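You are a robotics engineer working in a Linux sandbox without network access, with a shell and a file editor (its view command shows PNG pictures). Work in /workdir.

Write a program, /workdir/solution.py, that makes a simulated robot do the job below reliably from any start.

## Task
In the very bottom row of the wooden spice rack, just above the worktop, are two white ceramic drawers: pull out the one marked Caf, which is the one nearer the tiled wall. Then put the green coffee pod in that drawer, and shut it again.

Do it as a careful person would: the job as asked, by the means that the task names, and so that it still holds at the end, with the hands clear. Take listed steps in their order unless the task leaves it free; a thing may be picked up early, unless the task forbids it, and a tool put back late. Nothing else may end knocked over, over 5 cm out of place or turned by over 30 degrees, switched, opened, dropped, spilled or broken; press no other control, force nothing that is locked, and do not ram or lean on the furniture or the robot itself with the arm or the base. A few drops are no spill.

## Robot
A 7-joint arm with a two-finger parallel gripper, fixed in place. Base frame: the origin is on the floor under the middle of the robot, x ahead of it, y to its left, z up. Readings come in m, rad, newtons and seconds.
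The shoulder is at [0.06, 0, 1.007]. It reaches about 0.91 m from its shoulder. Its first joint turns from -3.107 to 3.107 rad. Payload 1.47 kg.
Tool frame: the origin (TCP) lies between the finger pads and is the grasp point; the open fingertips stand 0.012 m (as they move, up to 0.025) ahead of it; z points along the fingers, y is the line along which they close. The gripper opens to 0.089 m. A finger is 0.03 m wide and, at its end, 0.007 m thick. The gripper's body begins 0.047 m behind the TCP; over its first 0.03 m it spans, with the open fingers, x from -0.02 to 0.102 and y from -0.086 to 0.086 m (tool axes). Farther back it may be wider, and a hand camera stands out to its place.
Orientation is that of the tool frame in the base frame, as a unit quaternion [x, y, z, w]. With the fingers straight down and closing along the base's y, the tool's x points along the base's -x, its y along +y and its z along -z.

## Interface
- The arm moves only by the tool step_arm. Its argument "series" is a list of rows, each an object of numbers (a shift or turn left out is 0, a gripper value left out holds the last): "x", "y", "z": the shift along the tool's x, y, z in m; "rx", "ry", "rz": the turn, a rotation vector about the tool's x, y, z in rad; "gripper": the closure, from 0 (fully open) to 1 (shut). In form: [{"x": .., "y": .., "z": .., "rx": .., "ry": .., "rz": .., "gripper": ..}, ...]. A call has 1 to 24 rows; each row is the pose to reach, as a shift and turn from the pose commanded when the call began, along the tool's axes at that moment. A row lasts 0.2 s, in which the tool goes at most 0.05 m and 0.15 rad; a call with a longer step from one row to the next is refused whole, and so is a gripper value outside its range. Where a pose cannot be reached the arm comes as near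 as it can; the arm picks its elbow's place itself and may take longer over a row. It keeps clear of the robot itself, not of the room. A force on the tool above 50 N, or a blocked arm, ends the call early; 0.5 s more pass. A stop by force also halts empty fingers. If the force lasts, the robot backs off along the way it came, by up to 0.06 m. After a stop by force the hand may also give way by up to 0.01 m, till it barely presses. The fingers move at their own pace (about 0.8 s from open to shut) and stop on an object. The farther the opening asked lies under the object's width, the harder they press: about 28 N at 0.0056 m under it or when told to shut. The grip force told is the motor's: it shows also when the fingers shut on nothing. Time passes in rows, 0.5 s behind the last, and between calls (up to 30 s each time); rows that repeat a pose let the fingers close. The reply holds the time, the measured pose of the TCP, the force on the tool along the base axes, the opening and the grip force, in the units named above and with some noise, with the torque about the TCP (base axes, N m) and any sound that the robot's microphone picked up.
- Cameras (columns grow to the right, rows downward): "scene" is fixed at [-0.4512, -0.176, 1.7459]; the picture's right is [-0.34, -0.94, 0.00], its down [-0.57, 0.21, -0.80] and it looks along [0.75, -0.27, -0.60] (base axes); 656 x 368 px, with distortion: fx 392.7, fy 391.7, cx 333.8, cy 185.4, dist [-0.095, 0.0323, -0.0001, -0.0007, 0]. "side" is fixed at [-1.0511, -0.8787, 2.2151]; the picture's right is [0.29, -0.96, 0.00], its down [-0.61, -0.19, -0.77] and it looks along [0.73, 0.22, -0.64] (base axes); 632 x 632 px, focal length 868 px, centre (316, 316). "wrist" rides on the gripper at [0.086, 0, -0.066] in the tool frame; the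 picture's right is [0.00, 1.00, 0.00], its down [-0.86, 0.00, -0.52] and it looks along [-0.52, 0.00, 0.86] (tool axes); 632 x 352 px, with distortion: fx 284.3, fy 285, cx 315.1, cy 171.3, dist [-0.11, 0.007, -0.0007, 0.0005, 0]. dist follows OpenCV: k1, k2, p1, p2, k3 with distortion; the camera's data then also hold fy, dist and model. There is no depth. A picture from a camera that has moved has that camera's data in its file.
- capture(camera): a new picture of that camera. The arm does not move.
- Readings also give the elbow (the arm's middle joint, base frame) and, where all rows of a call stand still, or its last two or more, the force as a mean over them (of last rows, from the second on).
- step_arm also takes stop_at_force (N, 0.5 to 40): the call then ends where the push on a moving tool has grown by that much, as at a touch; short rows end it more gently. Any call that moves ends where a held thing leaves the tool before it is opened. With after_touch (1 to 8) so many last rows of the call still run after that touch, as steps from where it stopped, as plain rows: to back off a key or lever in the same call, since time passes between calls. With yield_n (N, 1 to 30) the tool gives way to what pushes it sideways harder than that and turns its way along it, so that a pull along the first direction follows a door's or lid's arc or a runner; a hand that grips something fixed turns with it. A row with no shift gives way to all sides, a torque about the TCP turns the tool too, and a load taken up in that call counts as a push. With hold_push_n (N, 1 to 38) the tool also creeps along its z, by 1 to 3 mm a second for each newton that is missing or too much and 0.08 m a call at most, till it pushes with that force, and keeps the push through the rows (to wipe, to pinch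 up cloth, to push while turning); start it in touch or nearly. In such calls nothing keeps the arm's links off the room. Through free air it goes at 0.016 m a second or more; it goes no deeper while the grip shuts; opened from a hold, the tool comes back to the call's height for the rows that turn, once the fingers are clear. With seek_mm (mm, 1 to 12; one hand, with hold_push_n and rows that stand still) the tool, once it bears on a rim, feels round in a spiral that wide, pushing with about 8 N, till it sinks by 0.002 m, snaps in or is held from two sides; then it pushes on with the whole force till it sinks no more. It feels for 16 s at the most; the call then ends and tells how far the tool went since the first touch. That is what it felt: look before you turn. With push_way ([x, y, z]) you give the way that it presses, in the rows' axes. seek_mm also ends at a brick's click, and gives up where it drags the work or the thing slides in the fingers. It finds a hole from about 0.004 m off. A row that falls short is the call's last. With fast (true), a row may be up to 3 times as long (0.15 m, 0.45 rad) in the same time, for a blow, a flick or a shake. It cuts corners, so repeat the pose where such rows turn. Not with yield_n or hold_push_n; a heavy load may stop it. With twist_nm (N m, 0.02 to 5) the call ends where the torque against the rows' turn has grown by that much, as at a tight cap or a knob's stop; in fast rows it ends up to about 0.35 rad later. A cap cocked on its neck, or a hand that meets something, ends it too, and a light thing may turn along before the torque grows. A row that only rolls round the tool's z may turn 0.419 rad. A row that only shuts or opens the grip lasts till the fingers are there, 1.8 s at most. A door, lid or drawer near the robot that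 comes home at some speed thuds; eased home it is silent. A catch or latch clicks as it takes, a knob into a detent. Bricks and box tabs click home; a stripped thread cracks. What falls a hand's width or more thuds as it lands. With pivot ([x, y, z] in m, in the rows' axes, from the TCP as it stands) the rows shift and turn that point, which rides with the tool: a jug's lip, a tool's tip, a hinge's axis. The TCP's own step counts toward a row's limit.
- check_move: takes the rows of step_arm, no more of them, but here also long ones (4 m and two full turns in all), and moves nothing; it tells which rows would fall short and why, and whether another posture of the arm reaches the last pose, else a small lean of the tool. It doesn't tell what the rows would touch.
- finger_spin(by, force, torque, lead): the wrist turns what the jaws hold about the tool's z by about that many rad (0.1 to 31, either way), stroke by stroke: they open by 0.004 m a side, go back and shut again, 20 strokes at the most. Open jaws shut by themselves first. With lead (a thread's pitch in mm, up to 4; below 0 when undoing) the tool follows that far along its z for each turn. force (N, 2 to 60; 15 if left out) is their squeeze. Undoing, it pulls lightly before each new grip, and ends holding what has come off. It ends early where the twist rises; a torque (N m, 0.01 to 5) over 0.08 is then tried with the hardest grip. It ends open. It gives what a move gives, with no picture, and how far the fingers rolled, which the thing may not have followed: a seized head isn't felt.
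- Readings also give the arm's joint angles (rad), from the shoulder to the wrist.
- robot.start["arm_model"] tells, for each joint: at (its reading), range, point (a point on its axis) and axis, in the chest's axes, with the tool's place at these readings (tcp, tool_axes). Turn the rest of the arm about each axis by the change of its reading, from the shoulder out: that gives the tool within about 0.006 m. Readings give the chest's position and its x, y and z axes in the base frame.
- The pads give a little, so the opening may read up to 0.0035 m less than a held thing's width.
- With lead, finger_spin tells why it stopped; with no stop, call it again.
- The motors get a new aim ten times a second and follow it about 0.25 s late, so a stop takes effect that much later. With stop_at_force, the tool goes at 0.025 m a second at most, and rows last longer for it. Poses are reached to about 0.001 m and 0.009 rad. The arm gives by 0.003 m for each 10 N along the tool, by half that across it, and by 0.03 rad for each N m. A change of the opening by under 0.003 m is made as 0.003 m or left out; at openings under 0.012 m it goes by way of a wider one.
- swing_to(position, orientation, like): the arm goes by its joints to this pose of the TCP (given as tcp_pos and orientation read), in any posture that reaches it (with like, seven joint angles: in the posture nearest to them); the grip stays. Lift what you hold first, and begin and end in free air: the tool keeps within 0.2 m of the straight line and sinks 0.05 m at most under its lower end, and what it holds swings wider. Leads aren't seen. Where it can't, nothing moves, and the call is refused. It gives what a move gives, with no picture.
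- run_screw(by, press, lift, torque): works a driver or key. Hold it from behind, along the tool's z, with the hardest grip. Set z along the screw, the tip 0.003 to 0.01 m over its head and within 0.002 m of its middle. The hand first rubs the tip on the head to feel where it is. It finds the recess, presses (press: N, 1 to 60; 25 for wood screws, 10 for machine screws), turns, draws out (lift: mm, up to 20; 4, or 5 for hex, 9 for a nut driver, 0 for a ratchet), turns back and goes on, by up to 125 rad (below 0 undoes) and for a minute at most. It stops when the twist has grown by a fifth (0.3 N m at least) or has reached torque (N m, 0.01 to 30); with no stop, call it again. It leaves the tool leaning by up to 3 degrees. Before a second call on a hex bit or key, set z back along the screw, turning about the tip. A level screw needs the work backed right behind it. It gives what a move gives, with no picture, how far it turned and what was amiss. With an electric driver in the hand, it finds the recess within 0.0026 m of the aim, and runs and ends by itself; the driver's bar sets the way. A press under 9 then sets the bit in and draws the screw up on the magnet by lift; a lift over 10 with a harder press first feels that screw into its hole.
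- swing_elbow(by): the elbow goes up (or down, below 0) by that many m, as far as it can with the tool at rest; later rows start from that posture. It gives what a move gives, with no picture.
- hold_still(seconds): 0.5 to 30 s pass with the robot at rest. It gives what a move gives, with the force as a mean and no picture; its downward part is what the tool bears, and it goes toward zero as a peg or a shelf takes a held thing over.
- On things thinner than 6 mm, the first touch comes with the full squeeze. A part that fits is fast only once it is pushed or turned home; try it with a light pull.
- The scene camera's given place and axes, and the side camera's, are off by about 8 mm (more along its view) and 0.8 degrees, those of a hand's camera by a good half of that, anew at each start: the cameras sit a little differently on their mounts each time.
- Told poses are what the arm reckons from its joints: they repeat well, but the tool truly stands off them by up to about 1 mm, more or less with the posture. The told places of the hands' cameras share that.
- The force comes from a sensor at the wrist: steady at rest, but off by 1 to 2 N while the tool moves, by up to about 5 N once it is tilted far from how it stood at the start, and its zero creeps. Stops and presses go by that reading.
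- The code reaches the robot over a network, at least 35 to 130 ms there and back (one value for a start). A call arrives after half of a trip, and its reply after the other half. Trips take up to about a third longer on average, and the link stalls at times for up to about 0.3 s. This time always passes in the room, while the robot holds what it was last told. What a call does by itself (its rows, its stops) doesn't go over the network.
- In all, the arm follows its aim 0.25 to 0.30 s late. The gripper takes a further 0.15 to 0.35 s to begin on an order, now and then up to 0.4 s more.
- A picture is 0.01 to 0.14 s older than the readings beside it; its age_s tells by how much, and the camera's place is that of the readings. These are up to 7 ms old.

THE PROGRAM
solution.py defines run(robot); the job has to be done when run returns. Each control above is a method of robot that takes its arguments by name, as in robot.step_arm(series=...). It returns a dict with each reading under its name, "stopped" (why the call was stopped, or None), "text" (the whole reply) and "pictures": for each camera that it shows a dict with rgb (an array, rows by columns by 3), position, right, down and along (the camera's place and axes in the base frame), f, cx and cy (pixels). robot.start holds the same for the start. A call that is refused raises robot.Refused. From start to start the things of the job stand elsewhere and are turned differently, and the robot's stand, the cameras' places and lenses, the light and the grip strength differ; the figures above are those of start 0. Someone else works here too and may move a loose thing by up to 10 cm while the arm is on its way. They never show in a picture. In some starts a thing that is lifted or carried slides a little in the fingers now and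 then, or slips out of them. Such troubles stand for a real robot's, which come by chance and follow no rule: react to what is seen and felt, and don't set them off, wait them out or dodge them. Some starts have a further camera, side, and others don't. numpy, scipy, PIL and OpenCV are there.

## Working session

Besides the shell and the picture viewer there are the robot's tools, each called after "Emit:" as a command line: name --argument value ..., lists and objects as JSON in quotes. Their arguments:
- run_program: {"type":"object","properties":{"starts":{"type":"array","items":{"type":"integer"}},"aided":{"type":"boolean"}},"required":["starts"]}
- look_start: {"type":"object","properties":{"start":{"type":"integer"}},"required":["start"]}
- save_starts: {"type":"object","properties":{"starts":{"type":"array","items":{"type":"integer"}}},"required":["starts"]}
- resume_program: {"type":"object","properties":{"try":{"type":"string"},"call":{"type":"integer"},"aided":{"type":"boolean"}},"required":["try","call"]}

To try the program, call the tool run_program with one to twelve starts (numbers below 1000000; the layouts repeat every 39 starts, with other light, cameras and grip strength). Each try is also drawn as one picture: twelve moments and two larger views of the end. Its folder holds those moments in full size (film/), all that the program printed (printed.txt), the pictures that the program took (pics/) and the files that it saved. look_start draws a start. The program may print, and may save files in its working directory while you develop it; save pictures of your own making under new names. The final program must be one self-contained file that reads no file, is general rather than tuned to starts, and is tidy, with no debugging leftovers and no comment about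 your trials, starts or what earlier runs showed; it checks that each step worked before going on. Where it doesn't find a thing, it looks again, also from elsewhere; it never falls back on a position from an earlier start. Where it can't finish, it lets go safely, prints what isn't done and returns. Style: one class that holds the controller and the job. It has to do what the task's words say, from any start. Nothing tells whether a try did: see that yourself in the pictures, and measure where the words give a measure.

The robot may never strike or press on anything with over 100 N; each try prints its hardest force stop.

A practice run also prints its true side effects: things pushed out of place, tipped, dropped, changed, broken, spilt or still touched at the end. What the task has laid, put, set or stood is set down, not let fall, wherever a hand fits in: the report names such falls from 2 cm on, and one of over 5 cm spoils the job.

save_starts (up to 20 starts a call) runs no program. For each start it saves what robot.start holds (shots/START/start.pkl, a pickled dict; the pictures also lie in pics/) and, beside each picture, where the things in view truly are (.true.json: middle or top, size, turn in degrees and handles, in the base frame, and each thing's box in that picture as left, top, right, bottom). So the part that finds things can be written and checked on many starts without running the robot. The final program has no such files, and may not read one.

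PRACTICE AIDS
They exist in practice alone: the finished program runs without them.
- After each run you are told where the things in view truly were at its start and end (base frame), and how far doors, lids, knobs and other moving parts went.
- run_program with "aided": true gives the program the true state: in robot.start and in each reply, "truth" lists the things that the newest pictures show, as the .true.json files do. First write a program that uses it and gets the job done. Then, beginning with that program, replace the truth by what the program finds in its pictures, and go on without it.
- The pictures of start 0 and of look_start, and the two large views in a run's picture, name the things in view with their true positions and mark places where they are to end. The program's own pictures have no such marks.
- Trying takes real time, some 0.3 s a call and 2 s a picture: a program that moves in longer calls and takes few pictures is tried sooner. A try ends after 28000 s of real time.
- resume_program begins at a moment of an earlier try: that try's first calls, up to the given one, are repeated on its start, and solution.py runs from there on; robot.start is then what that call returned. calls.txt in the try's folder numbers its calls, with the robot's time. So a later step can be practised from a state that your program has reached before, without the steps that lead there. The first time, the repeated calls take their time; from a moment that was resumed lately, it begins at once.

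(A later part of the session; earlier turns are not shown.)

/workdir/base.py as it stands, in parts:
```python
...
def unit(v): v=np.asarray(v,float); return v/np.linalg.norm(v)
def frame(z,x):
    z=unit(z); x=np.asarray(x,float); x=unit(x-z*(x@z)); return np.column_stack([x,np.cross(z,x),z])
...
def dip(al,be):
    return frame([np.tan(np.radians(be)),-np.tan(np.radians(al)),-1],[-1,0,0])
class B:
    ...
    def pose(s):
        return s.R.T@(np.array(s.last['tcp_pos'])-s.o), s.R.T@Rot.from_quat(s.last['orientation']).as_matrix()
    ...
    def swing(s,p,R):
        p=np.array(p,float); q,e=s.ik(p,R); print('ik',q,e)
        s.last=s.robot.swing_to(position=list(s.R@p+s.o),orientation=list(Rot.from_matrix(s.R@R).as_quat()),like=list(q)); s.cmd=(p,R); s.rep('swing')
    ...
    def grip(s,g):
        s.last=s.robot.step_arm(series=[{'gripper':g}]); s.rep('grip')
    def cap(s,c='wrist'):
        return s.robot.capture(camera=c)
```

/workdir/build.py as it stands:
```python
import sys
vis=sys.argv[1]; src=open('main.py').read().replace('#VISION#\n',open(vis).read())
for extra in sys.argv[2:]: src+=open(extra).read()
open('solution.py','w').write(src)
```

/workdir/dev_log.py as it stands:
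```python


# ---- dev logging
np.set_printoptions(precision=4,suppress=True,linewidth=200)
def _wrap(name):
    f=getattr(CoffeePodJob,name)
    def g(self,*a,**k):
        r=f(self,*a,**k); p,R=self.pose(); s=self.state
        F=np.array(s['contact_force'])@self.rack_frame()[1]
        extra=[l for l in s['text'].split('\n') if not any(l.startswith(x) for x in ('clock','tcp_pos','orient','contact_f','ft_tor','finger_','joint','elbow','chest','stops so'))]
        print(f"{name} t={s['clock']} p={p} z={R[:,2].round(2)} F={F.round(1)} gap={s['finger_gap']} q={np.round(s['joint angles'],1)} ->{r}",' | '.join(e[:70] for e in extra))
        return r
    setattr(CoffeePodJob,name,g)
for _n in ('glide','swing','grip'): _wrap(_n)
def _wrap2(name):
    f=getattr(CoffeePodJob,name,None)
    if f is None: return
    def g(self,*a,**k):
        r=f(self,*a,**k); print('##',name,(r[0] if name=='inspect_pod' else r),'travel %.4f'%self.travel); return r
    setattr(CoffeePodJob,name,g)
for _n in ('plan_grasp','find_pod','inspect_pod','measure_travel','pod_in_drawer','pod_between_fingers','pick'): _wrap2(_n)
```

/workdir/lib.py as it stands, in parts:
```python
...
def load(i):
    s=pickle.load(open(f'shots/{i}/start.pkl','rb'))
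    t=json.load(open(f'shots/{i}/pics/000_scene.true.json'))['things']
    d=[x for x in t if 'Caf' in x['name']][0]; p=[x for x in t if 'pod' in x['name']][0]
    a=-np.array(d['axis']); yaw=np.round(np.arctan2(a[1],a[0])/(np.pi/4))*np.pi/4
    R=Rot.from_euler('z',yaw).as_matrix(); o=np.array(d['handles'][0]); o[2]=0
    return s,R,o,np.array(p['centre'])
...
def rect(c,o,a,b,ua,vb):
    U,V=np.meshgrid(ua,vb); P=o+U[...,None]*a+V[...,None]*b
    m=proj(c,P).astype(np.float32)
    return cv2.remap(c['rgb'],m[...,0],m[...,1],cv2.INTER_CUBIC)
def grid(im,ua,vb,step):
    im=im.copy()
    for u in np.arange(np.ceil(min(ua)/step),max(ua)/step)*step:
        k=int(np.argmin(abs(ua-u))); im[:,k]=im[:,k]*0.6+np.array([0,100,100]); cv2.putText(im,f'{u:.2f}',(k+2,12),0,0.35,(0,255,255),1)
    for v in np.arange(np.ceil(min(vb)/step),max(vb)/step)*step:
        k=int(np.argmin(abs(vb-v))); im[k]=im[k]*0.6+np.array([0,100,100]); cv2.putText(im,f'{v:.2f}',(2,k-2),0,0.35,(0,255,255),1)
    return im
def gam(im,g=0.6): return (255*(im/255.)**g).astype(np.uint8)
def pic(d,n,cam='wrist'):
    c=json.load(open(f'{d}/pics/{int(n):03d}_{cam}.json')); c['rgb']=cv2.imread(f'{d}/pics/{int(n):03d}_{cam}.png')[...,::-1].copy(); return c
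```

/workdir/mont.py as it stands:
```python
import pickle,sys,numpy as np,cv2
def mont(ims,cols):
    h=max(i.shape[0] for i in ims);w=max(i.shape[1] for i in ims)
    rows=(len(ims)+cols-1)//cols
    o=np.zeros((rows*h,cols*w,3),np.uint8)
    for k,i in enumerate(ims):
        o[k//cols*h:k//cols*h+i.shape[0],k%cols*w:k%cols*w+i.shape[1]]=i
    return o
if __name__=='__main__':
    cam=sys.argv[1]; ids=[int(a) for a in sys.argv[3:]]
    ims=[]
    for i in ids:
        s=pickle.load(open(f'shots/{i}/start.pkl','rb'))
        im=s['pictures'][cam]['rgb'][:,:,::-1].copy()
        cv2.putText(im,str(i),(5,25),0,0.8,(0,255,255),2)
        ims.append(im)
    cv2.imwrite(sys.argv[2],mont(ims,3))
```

View /workdir/viz/m.png

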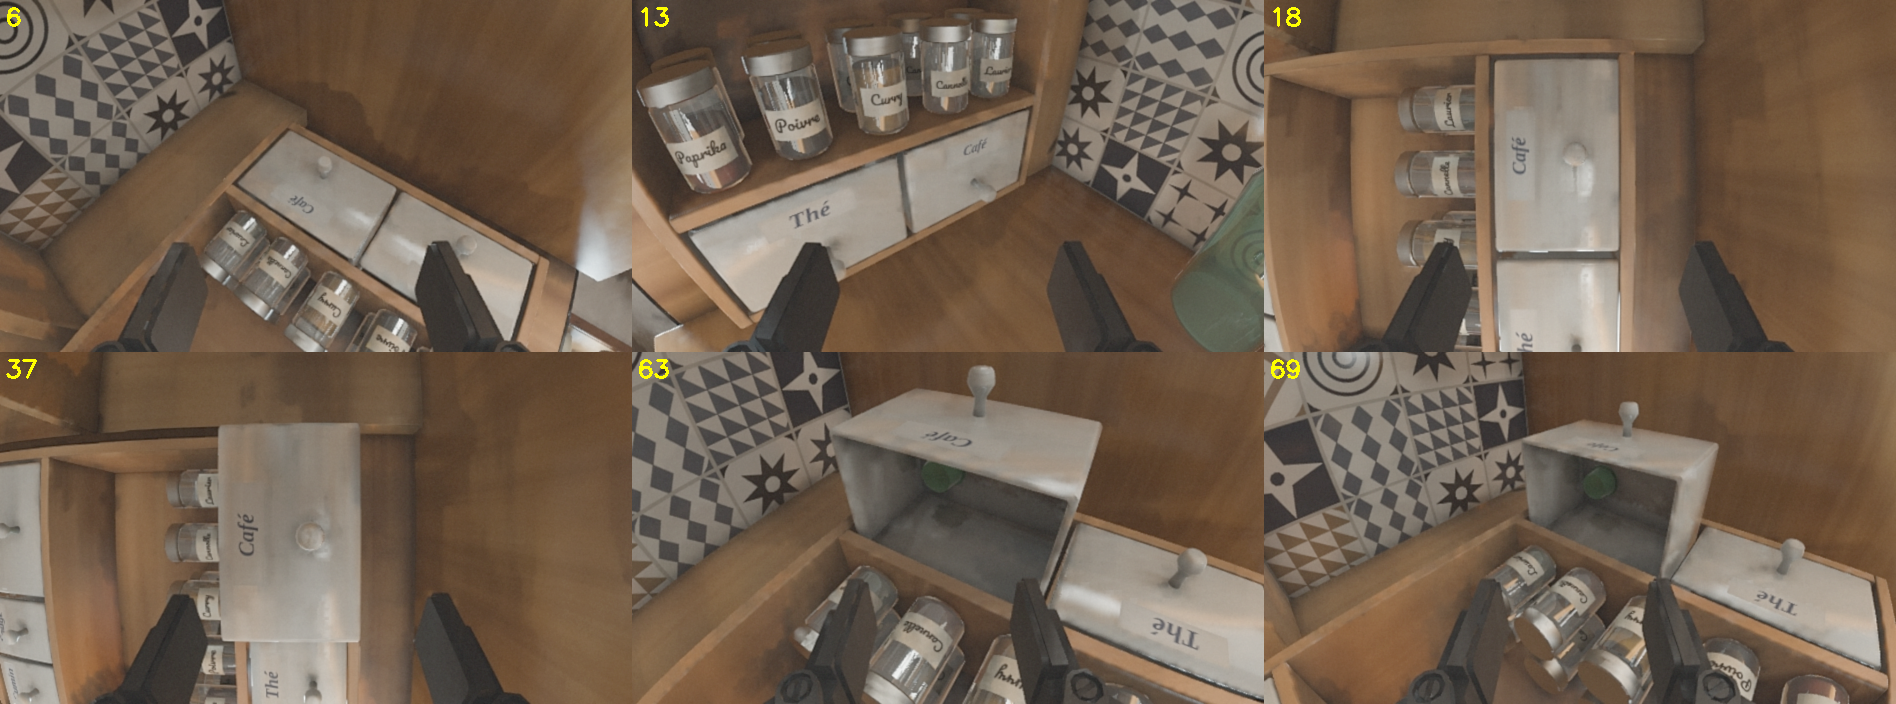

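Emit:
resume_program --try "006_start0" --call 45 --aided true

```text
start 0: the program ran to its end; ended at 121 s after 44 calls; force stops 0; side effects: pod is still touched; picture: runs/007_start0/film.png
truly, at the start (base frame, m): ceramic drawer marked Caf middle [0.349, -0.75, 1.069], slid to 0.0 (shut 0.0, open 0.085); coffee pod middle [-0.012, -0.592, 0.932], turned -90.0 degrees; microwave timer dial middle [0.514, -0.371, 1.351], turned to -0.0 degrees (shut 0.0, open 300.0); microwave power dial middle [0.514, -0.371, 1.466], turned to 180.0 degrees (shut 0.0, open 180.0); oven temperature dial middle [0.538, -0.349, 1.129], turned to 0.0 degrees (shut 0.0, open 260.0); ceramic drawer marked Cumin middle [0.348, -0.551, 1.413], slid to 0.0 (shut 0.0, open 0.085); spice jar middle [0.325, -0.545, 1.182], turned -94.0 degrees; spice jar middle [0.377, -0.543, 1.182], turned -93.0 degrees
truly, at the end (base frame, m): ceramic drawer marked Caf middle [0.264, -0.75, 1.069], slid to 0.085 (shut 0.0, open 0.085); coffee pod middle [0.269, -0.789, 1.072], turned -103.0 degrees; ceramic drawer marked Caf top [0.265, -0.75, 1.035], turned -90.0 degrees; spice jar middle [0.329, -0.794, 1.182], turned -103.0 degrees; spice jar middle [0.333, -0.735, 1.182], turned -99.0 degrees; spice jar middle [0.376, -0.797, 1.182], turned -80.0 degrees; spice jar middle [0.324, -0.671, 1.182], turned -95.0 degrees; spice jar middle [0.38, -0.732, 1.182], turned -93.0 degrees; spice jar middle [0.378, -0.671, 1.182], turned -98.0 degrees; ceramic drawer marked Th middle [0.349, -0.591, 1.069], slid to 0.0 (shut 0.0, open 0.085); spice jar middle [0.328, -0.606, 1.182], turned -95.0 degrees; spice jar middle [0.377, -0.61, 1.182], turned -77.0 degrees;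 spice jar middle [0.325, -0.545, 1.182], turned -94.0 degrees; spice jar middle [0.377, -0.543, 1.182], turned -93.0 degrees; green bottle middle [0.03, -0.95, 1.095], turned -172.0 degrees; dishwasher tablet middle [0.002, -0.76, 0.928], turned 172.0 degrees
truly, parts that move: ceramic drawer marked Caf slides from 0 (shut) to 85 (open) mm: 0 at the start, 0 to 85 on the way, 85 at the end; microwave timer dial turns from 0 (shut) to 300 (open) degrees: -0 at the start, -0 to -0 on the way, -0 at the end; microwave power dial turns from 0 (shut) to 180 (open) degrees: 180 at the start, 180 to 180 on the way, 180 at the end; oven temperature dial turns from 0 (shut) to 260 (open) degrees: 0 at the start, 0 to 0 on the way, 0 at the end; ceramic drawer marked Cumin slides from 0 (shut) to 85 (open) mm: 0 at the start, 0 to 0 on the way, 0 at the end; ceramic drawer marked Sauge slides from 0 (shut) to 85 (open) mm: 0 at the start, 0 to 0 on the way, 0 at the end; ceramic drawer marked Th slides from 0 (shut) to 85 (open) mm: 0 at the start, 0 to 0 on the way, 0 at the end; ceramic drawer marked Sel slides from 0 (shut) to 85 (open) mm: 0 at the start, 0 to 0 on the way, 0 at the end
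[-0.03    0.0502  1.2   ] [-1.299  0.642 -0.087  0.677  0.129  1.278  1.738]
PROBE 34 12 -0.029 0 stop [-0.0055 -0.029   1.0813] then [-0.0065 -0.028   1.081 ] F [ 0.3 -1.1  4.4] T [ 0.35 -0.1  -0.06] line [0.02449177 0.07541142 0.01718296]
PROBE 34 12 -0.034 0 stop [-0.0053 -0.0314  1.0814] then [-0.0058 -0.0301  1.0812] F [0.1 0.8 4.3] T [ 0.24 -0.1   0.05] line [ 0.0245559   0.05365726 -0.01055381]
PROBE 34 12 -0.022 0 stop [-0.0065 -0.0234  1.0817] then [-0.0067 -0.0227  1.0811] F [ 0.7 -1.4  4.5] T [ 0.35 -0.06 -0.12] line [0.01929515 0.0730837  0.01973568]
PROBE 34 12 -0.029 -0.005 stop [-0.0103 -0.0298  1.0808] then [-0.011  -0.0289  1.0809] F [-0.8  0.9  4.3] T [ 0.2  -0.21  0.1 ] line [ 0.0497994   0.04714142 -0.00060181]
PROBE 34 12 -0.029 0.005 stop [-0.0014 -0.03    1.082 ] then [-0.0022 -0.0285  1.0821] F [-1.6  2.9  4.9] T [ 0.11 -0.23  0.17] line [0.04631218 0.02318468 0.0014008 ]
PROBE 36 12 -0.029 0 stop [-0.0054 -0.0292  1.0835] then [-0.0054 -0.0288  1.083 ] F [ 1.1 -1.4  4.6] T [ 0.4  -0.06 -0.12] line [0.01824908 0.0810522  0.02030415]
PROBE 32.5 12 -0.029 0 stop [-0.0061 -0.0285  1.0808] then [-0.0059 -0.0283  1.0807] F [-0.7  1.1  3.9] T [ 0.16 -0.14  0.08] line [ 0.03749261  0.04021289 -0.00461266]
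```

```bash
cd /workdir; cat > ex.py <<'E'
def run(robot):
    b=B(robot)
    c=robot.start['pictures']['scene']; cp=b.R.T@(c['position']-b.o)
    b.swing([-0.22,0.2,1.2],dip(20,0))
    b.grip(0.62)
    p=np.array([-0.33,0.12,1.3]); v=unit(p+[0,0.08,0.04]-cp)
    z=unit(np.cross(v,[-1,0,0.0])); z=z if z[1]<0 else -z
    u=np.cross(v,z)*np.sign(np.cross(v,z)[2])
    for x in (u,unit(u+v),v):
        R=frame(z,x); b.swing(p,R); b.cap('scene'); print(b.pose()[1].tolist())
E
cat base.py ex.py > solution.py
```

```text
(no output)
```

Emit:
run_program --starts '[13]' --aided true

```text
start 13: the program ran to its end; ended at 13 s after 8 calls; force stops 0; side effects: none; picture: runs/008_start13/film.png
truly, at the start (base frame, m): ceramic drawer marked Caf middle [0.499, -0.6, 1.069], slid to 0.0 (shut 0.0, open 0.085); coffee pod middle [0.199, -0.407, 0.932], turned 112.0 degrees
truly, at the end (base frame, m): ceramic drawer marked Caf middle [0.499, -0.6, 1.069], slid to 0.0 (shut 0.0, open 0.085); coffee pod middle [0.199, -0.407, 0.932], turned 112.0 degrees; cocoa tin middle [0.087, -0.813, 1.454], turned -171.0 degrees; coffee tin middle [0.203, -0.813, 1.459], turned 171.0 degrees; preserve jar middle [-0.029, -0.822, 1.444], turned 180.0 degrees; dishwasher tablet middle [0.077, -0.61, 0.928], turned 173.0 degrees; dishwasher tablet middle [0.167, -0.61, 0.928], turned 172.0 degrees; spice jar middle [0.474, -0.521, 1.182], turned -95.0 degrees; dishwasher tablet middle [0.122, -0.63, 0.928], turned -169.0 degrees; spice jar middle [0.478, -0.456, 1.182], turned -95.0 degrees; spice jar middle [0.475, -0.395, 1.182], turned -94.0 degrees; white crock middle [0.007, -0.73, 0.985], turned -169.0 degrees; spice jar middle [0.474, -0.585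, 1.182], turned -103.0 degrees; green bottle middle [0.18, -0.8, 1.095], turned -172.0 degrees; ceramic drawer marked Sauge middle [0.498, -0.48, 1.413], slid to 0.0 (shut 0.0, open 0.085); ceramic drawer marked Cumin middle [0.498, -0.401, 1.413], slid to 0.0 (shut 0.0, open 0.085)
truly, parts that move: ceramic drawer marked Caf slides from 0 (shut) to 85 (open) mm: 0 at the start, 0 to 0 on the way, 0 at the end; ceramic drawer marked Th slides from 0 (shut) to 85 (open) mm: 0 at the start, 0 to 0 on the way, 0 at the end; ceramic drawer marked Cumin slides from 0 (shut) to 85 (open) mm: 0 at the start, 0 to 0 on the way, 0 at the end; ceramic drawer marked Sauge slides from 0 (shut) to 85 (open) mm: 0 at the start, 0 to 0 on the way, 0 at the end
ik [-1.1777 -0.3791  0.0166  1.8549 -0.1338  1.3456  1.9889] 2.818869393208198e-06
swing t 1.8 p [-0.2199  0.1997  1.1998] z [-0.   -0.34 -0.94] F [ 0.   0.1 -0.2] gap 0.089 0.1 q [-1.16 -0.38  0.01  1.86 -0.14  1.34  1.99] stop None
grip t 3.4 p [-0.22    0.1997  1.1998] z [-0.   -0.34 -0.94] F [ 0.   0.  -0.2] gap 0.0336 0.0 q [-1.16 -0.38  0.01  1.86 -0.14  1.34  1.99] stop None
ik [-1.5295 -0.5951  0.0269  2.2223 -0.1352  0.3872 -0.6266] 4.76832820713167e-06
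swing t 7.1 p [-0.3306  0.1203  1.3001] z [ 0.   -0.9  -0.43] F [ 0.4  0.2 -1.5] gap 0.0336 0.2 q [-1.53 -0.6   0.03  2.22 -0.13  0.39 -0.63] stop None
[[0.7123778909367663, -0.701796023412895, 0.00028640239536559253], [-0.29929050315693545, -0.30417236216884735, -0.9043806548200222], [0.6347778628973708, 0.6441750659676846, -0.42672655080387945]]
ik [-1.52   -0.5949  0.0193  2.2219 -0.1475  0.388  -1.4031] 4.166626118598617e-06
swing t 9.0 p [-0.33    0.1201  1.3   ] z [ 0.   -0.91 -0.42] F [ 0.3  0.1 -1.3] gap 0.0336 0.0 q [-1.55 -0.6   0.04  2.22 -0.1   0.38 -1.44] stop None
[[0.9999660245302888, 0.007820353704625258, 0.002606118382527815], [0.0056739034417150796, -0.4236461274959477, -0.9058100051762625], [-0.0059796826691129, 0.9057940167199281, -0.42367610585157495]]
ik [-3.0243 -1.1887  0.6752  2.1038  1.4941  1.1904  3.0243] 0.03311223542448153
swing t 13.0 p [-0.3301  0.1199  1.2996] z [ 0.   -0.91 -0.42] F [ 0.2  0.2 -1.4] gap 0.0336 0.0 q [-0.92 -0.26 -0.31  1.56  2.63 -0.77  1.25] stop None
[[0.7041495906757598, 0.710050173940323, 0.0014506682865130238], [0.30172102010354507, -0.2973630207469544, -0.9058364421461101], [-0.6427579482035493, 0.6382820570716085, -0.4236251121470491]]
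```

```bash
cd /workdir; cat > t5.py <<'E'
from lib import *
from mont import mont
s,R,o,p=load(13); d='runs/008_start13'
P=np.array([-0.33,0.12,1.3])+o
Rs=[np.array(eval(l)) for l in open(d+'/printed.txt') if l.startswith('[[')]
fs=sorted(glob.glob(d+'/pics/*_scene.png'))[1:]
u=np.arange(-0.09,0.09,0.0004); v=np.arange(-0.2,0.04,0.0004)
ims=[]
for k,(f,Rk) in enumerate(zip(fs,Rs)):
    c=pic(d,f.split('/')[-1][:3],'scene')
    a=[Rk[:,0],(Rk[:,0]+Rk[:,1])/2**.5,Rk[:,1]][k]; off=[0,0,-0.057][k]*Rk[:,0]
    ims.append(grid(gam(rect(c,P+off,a,Rk[:,2],u,v))[...,::-1],u,v,0.02))
cv2.imwrite('viz/g.png',mont(ims,3))
E
python3 t5.py
```

```text
(no output)
```

View /workdir/viz/g.png

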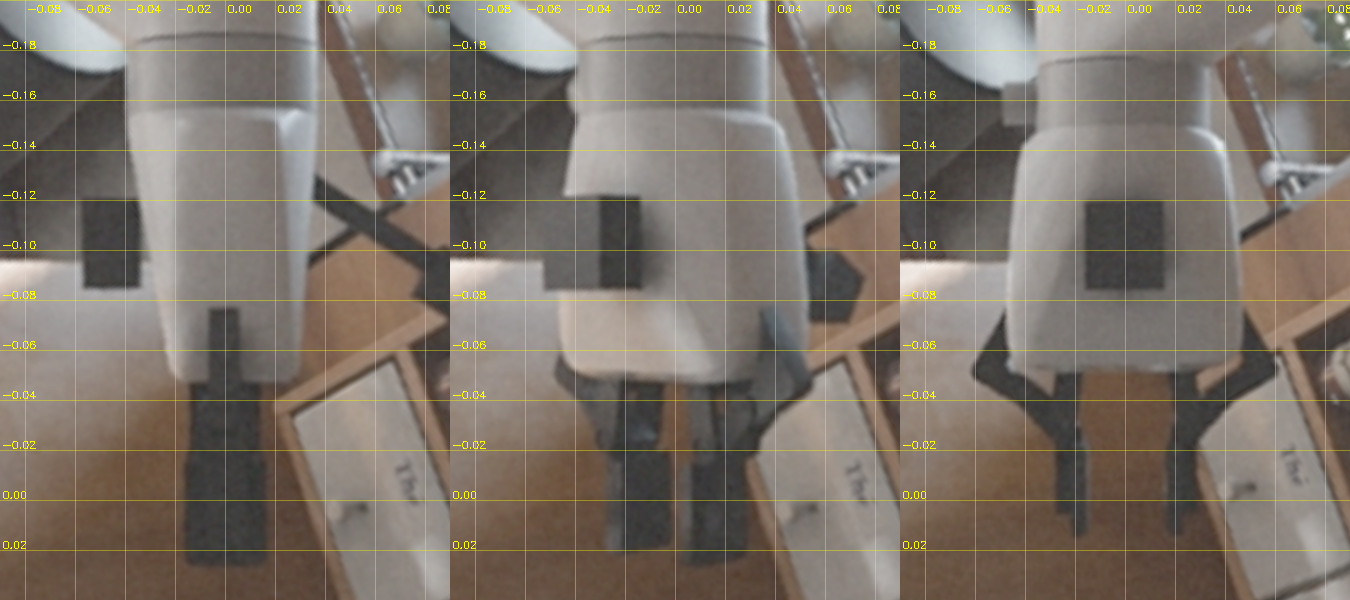

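```bash
cd /workdir
cat > t8.py <<'E'
from lib import *
from base import dip
import itertools
def hand(g,podz=.028):
    h=g/2; P=[]
    for s in (1,-1):
        for x in (-.015,.015):
            P+=[(x,s*(h+.007),.0245),(x,s*h,.0245)]+[(x,s*(h+.013),z) for z in np.arange(-.02,.015,.004)]+[(x,s*h,z) for z in np.arange(-.045,.02,.004)]
        for x in (-.007,.007):
            for t in np.linspace(0,1,12):
                P+=[(x,s*(h+.016+.032*t),-.02-.027*t),(x,s*(h+.048-.015*t),-.052-.023*t)]
        for z in np.arange(-.047,-.16,-.002):
            w=np.interp(-z,[.047,.08,.15],[.022,.027,.0375]); y=np.interp(-z,[.047,.1,.15],[.049,.05,.044])
            for sx in (1,-1): P+=[(sx*w,s*.022,z),(sx*w,0,z),(sx*.018,s*y,z),(sx*(w+.018)/2,s*(y+.022)/2,z)]
    for t in np.linspace(0,1,25): P+=[(.035+.05*t,s*.005,-.117+.042*t) for s in (1,-1)]
    for x,y,z in itertools.product((.072,.09,.104),(-.013,.013),(-.058,-.09)): P.append((x,y,z))
    for x,y,z in itertools.product(np.linspace(-.057,-.035,12),(-.016,.016),(-.084,-.12)): P.append((x,y,z))
    for a in np.arange(0,6.28,.3): P.append((.02*np.cos(a),.02*np.sin(a),podz))
    return np.array(P)
X=-.061
boxes={'front':([X,-.0755,1.032],[X+.004,.0755,1.131]),'near':([X,.0715,1.032],[.05,.0755,1.131]),'far':([X,-.0755,1.032],[.05,-.0715,1.131]),
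 'rack':([.021,-.1,1.133],[.1,.25,1.145]),'jars':([.031,-.1,1.145],[.1,.25,1.22]),'floor':([X,-.0755,1.0],[.05,.0755,1.035])}
def clr(p,R,H):
    W=H@R.T+p; o={}
    for k,(a,b) in boxes.items():
        d=np.maximum(np.array(a)-W,W-np.array(b)); o[k]=(np.linalg.norm(np.maximum(d,0),axis=1)+np.minimum(d.max(1),0)).min()
    return o
def wrist(p,R,sh):
    w=p-R[:,2]*0.2468; d=sh-w; a=d@R[:,2]; return np.hypot(np.linalg.norm(d-a*R[:,2])-0.076,a)
if __name__=='__main__':
    for i in range(0,30,3):
        s=load(i)[0]; c=s['pictures']['wrist']; R=Rot.from_quat(s['orientation']).as_matrix(); print(R.T@(c['position']-s['tcp_pos']),R.T@c['along'],c['f'],c['cx'],c['cy'])
    H=hand(.034)
    for al in (20,25,30,34,38):
      for be in (5,10,15,20,25):
       for ro in (-10,0,10):
        R=dip(al,be)@Rot.from_euler('z',ro,degrees=True).as_matrix()
        W=H@R.T; y=-.0715+.006-W[:,1][W[:,2]<.06].min(); got=None
        for z in np.arange(1.06,1.12,.002):
            c=[]
            for x in np.arange(-.03,.02,.001):
                o=clr(np.array([x,y,z]),R,H); c.append((min(o['front'],o['jars'],o['rack']+.004),x,o['near'],o['floor'],o['rack']))
            m,x,ne,fl,ra=max(c)
            if m>.004 and ne>0 and fl>0: got=1;break
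        p=np.array([x,y,z])
        if got and z<1.1: print(al,be,ro,p.round(3),'m %.3f near %.3f floor %.3f rack %.3f'%(m,ne,fl,ra),'fall %.3f'%(z+.016*R[2,2]-1.047),[float(round(wrist(p,R,np.array([*s,1.007])),3)) for s in [(-.212,.75),(-.464,.657),(-.322,.69)]])
E
python3 t8.py
```

```text
[ 0.0872  0.001  -0.0665] [-0.5173  0.0005  0.8558] 284.3 315.1 171.3
[ 0.0856 -0.0007 -0.0663] [-0.5163 -0.0004  0.8564] 284.3 315.1 171.3
[ 0.0866 -0.001  -0.0663] [-0.5153 -0.0002  0.857 ] 284.3 315.1 171.3
[ 0.0873  0.0001 -0.0665] [-0.5168  0.0008  0.856 ] 284.3 315.1 171.3
[ 0.0869 -0.0007 -0.0662] [-0.5183 -0.0009  0.8552] 284.3 315.1 171.3
[ 0.0873 -0.0004 -0.0661] [-0.5166  0.0027  0.8562] 284.3 315.1 171.3
[ 0.0867 -0.0007 -0.066 ] [-0.5169 -0.0023  0.8561] 284.3 315.1 171.3
[ 0.087  -0.0008 -0.0662] [-0.5175  0.0015  0.8557] 284.3 315.1 171.3
[ 0.0874 -0.0001 -0.066 ] [-0.5173 -0.0001  0.8558] 284.3 315.1 171.3
[ 0.0873 -0.0001 -0.0664] [-0.5158 -0.0002  0.8567] 284.3 315.1 171.3
20 5 0 [-0.023 -0.024  1.08 ] m 0.004 near 0.017 floor 0.012 rack 0.012 fall 0.018 [0.697, 0.715, 0.677]
20 5 10 [-0.025 -0.024  1.086] m 0.004 near 0.016 floor 0.018 rack 0.021 fall 0.024 [0.699, 0.716, 0.679]
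20 10 0 [-0.016 -0.024  1.078] m 0.004 near 0.016 floor 0.010 rack 0.013 fall 0.016 [0.693, 0.707, 0.671]
20 10 10 [-0.018 -0.023  1.08 ] m 0.004 near 0.016 floor 0.012 rack 0.018 fall 0.018 [0.693, 0.706, 0.671]
20 15 -10 [-0.01  -0.024  1.088] m 0.004 near 0.017 floor 0.019 rack 0.018 fall 0.026 [0.694, 0.703, 0.67]
20 15 0 [-0.008 -0.023  1.076] m 0.004 near 0.016 floor 0.007 rack 0.013 fall 0.014 [0.689, 0.699, 0.665]
20 15 10 [-0.01  -0.022  1.074] m 0.004 near 0.015 floor 0.005 rack 0.015 fall 0.012 [0.687, 0.697, 0.663]
20 20 -10 [-0.002 -0.024  1.084] m 0.004 near 0.017 floor 0.014 rack 0.014 fall 0.023 [0.69, 0.695, 0.664]
20 20 0 [ 0.    -0.021  1.074] m 0.004 near 0.014 floor 0.004 rack 0.013 fall 0.013 [0.684, 0.691, 0.658]
20 20 10 [-0.002 -0.02   1.072] m 0.004 near 0.013 floor 0.003 rack 0.014 fall 0.011 [0.681, 0.688, 0.656]
20 25 -10 [ 0.006 -0.023  1.084] m 0.005 near 0.018 floor 0.014 rack 0.010 fall 0.023 [0.687, 0.689, 0.659]
20 25 0 [ 0.008 -0.02   1.076] m 0.005 near 0.013 floor 0.006 rack 0.012 fall 0.015 [0.682, 0.685, 0.654]
20 25 10 [ 0.006 -0.019  1.072] m 0.004 near 0.012 floor 0.003 rack 0.015 fall 0.011 [0.678, 0.681, 0.651]
25 5 0 [-0.024 -0.031  1.088] m 0.004 near 0.021 floor 0.019 rack 0.016 fall 0.027 [0.685, 0.705, 0.666]
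25 5 10 [-0.026 -0.031  1.088] m 0.005 near 0.021 floor 0.019 rack 0.020 fall 0.027 [0.684, 0.704, 0.665]
25 10 0 [-0.017 -0.031  1.084] m 0.004 near 0.021 floor 0.015 rack 0.015 fall 0.023 [0.681, 0.697, 0.66]
25 10 10 [-0.018 -0.03   1.08 ] m 0.004 near 0.018 floor 0.010 rack 0.014 fall 0.019 [0.678, 0.694, 0.657]
25 15 -10 [-0.011 -0.03   1.096] m 0.004 near 0.022 floor 0.026 rack 0.018 fall 0.035 [0.683, 0.695, 0.66]
25 15 0 [-0.009 -0.03   1.08 ] m 0.004 near 0.021 floor 0.010 rack 0.013 fall 0.019 [0.677, 0.689, 0.654]
25 15 10 [-0.011 -0.029  1.076] m 0.004 near 0.016 floor 0.006 rack 0.013 fall 0.015 [0.674, 0.686, 0.651]
25 20 -10 [-0.003 -0.03   1.09 ] m 0.004 near 0.022 floor 0.020 rack 0.014 fall 0.029 [0.678, 0.687, 0.654]
25 20 0 [-0.001 -0.028  1.078] m 0.004 near 0.018 floor 0.008 rack 0.012 fall 0.017 [0.672, 0.681, 0.647]
25 20 10 [-0.003 -0.027  1.076] m 0.004 near 0.013 floor 0.006 rack 0.014 fall 0.015 [0.67, 0.679, 0.645]
25 25 -10 [ 0.005 -0.03   1.09 ] m 0.004 near 0.023 floor 0.019 rack 0.010 fall 0.030 [0.677, 0.682, 0.65]
25 25 0 [ 0.007 -0.027  1.08 ] m 0.004 near 0.018 floor 0.009 rack 0.012 fall 0.020 [0.671, 0.677, 0.644]
25 25 10 [ 0.005 -0.024  1.076] m 0.004 near 0.011 floor 0.006 rack 0.015 fall 0.016 [0.666, 0.672, 0.639]
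30 5 0 [-0.024 -0.032  1.092] m 0.004 near 0.020 floor 0.023 rack 0.015 fall 0.031 [0.667, 0.69, 0.649]
30 5 10 [-0.026 -0.031  1.088] m 0.004 near 0.015 floor 0.018 rack 0.015 fall 0.027 [0.664, 0.687, 0.646]
30 10 0 [-0.017 -0.031  1.086] m 0.004 near 0.017 floor 0.016 rack 0.012 fall 0.025 [0.662, 0.682, 0.643]
30 10 10 [-0.019 -0.031  1.082] m 0.004 near 0.012 floor 0.012 rack 0.012 fall 0.021 [0.66, 0.679, 0.64]
30 15 0 [-0.01  -0.031  1.084] m 0.004 near 0.015 floor 0.013 rack 0.012 fall 0.024 [0.66, 0.675, 0.638]
30 15 10 [-0.012 -0.032  1.082] m 0.005 near 0.013 floor 0.011 rack 0.014 fall 0.022 [0.659, 0.674, 0.637]
30 20 -10 [-0.004 -0.029  1.096] m 0.004 near 0.018 floor 0.025 rack 0.012 fall 0.036 [0.661, 0.673, 0.637]
30 20 0 [-0.003 -0.031  1.084] m 0.004 near 0.015 floor 0.013 rack 0.013 fall 0.024 [0.658, 0.67, 0.634]
30 20 10 [-0.004 -0.033  1.08 ] m 0.004 near 0.013 floor 0.009 rack 0.014 fall 0.020 [0.658, 0.669, 0.634]
30 25 -10 [ 0.003 -0.029  1.096] m 0.004 near 0.018 floor 0.025 rack 0.007 fall 0.036 [0.66, 0.668, 0.635]
30 25 0 [ 0.005 -0.031  1.084] m 0.004 near 0.015 floor 0.012 rack 0.013 fall 0.024 [0.657, 0.666, 0.632]
30 25 10 [ 0.003 -0.032  1.082] m 0.004 near 0.014 floor 0.011 rack 0.015 fall 0.022 [0.657, 0.665, 0.632]
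34 5 0 [-0.024 -0.031  1.094] m 0.004 near 0.015 floor 0.024 rack 0.013 fall 0.034 [0.652, 0.677, 0.635]
34 5 10 [-0.026 -0.031  1.09 ] m 0.004 near 0.009 floor 0.019 rack 0.014 fall 0.030 [0.649, 0.674, 0.632]
34 10 0 [-0.018 -0.031  1.092] m 0.005 near 0.013 floor 0.022 rack 0.013 fall 0.032 [0.649, 0.67, 0.63]
34 10 10 [-0.02  -0.031  1.088] m 0.005 near 0.009 floor 0.017 rack 0.014 fall 0.028 [0.647, 0.668, 0.628]
34 15 0 [-0.011 -0.03   1.088] m 0.004 near 0.010 floor 0.017 rack 0.011 fall 0.028 [0.645, 0.664, 0.625]
34 15 10 [-0.013 -0.032  1.086] m 0.004 near 0.008 floor 0.015 rack 0.014 fall 0.026 [0.645, 0.663, 0.624]
34 20 0 [-0.004 -0.03   1.088] m 0.004 near 0.010 floor 0.017 rack 0.013 fall 0.028 [0.644, 0.659, 0.622]
34 20 10 [-0.006 -0.032  1.086] m 0.004 near 0.008 floor 0.014 rack 0.016 fall 0.026 [0.645, 0.658, 0.622]
34 25 0 [ 0.004 -0.03   1.088] m 0.004 near 0.010 floor 0.016 rack 0.013 fall 0.029 [0.643, 0.655, 0.619]
34 25 10 [ 0.002 -0.031  1.086] m 0.004 near 0.008 floor 0.014 rack 0.015 fall 0.027 [0.644, 0.655, 0.619]
38 5 10 [-0.026 -0.03   1.092] m 0.004 near 0.004 floor 0.021 rack 0.011 fall 0.032 [0.635, 0.662, 0.618]
38 10 0 [-0.018 -0.03   1.094] m 0.004 near 0.008 floor 0.023 rack 0.010 fall 0.035 [0.635, 0.658, 0.616]
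38 10 10 [-0.02  -0.031  1.09 ] m 0.004 near 0.003 floor 0.019 rack 0.012 fall 0.031 [0.633, 0.656, 0.614]
38 15 0 [-0.012 -0.03   1.094] m 0.005 near 0.007 floor 0.023 rack 0.012 fall 0.035 [0.633, 0.653, 0.613]
38 15 10 [-0.014 -0.031  1.09 ] m 0.004 near 0.004 floor 0.018 rack 0.014 fall 0.031 [0.632, 0.652, 0.612]
38 20 0 [-0.005 -0.03   1.092] m 0.004 near 0.006 floor 0.020 rack 0.012 fall 0.033 [0.631, 0.648, 0.61]
38 20 10 [-0.007 -0.031  1.09 ] m 0.004 near 0.004 floor 0.018 rack 0.015 fall 0.031 [0.631, 0.648, 0.61]
38 25 0 [ 0.002 -0.029  1.092] m 0.004 near 0.006 floor 0.020 rack 0.012 fall 0.033 [0.631, 0.645, 0.608]
38 25 10 [ 0.    -0.031  1.09 ] m 0.004 near 0.004 floor 0.018 rack 0.016 fall 0.031 [0.631, 0.644, 0.607]
```

```bash
cd /workdir; ls; wc -l main.py vis_truth.py lib.py dev_log.py fake.py build.py
```

```text
base.py
build.py
dev_log.py
dev_probe.py
ex.py
fake.py
lib.py
main.py
mont.py
mp.py
pics
runs
shots
solution.py
start0
summ.py
t1.py
t2.py
t3.py
t4.py
t5.py
t6.py
t7.py
t8.py
vis_truth.py
viz
  491 main.py
   54 vis_truth.py
   39 lib.py
   21 dev_log.py
   51 fake.py
    4 build.py
  660 total
```

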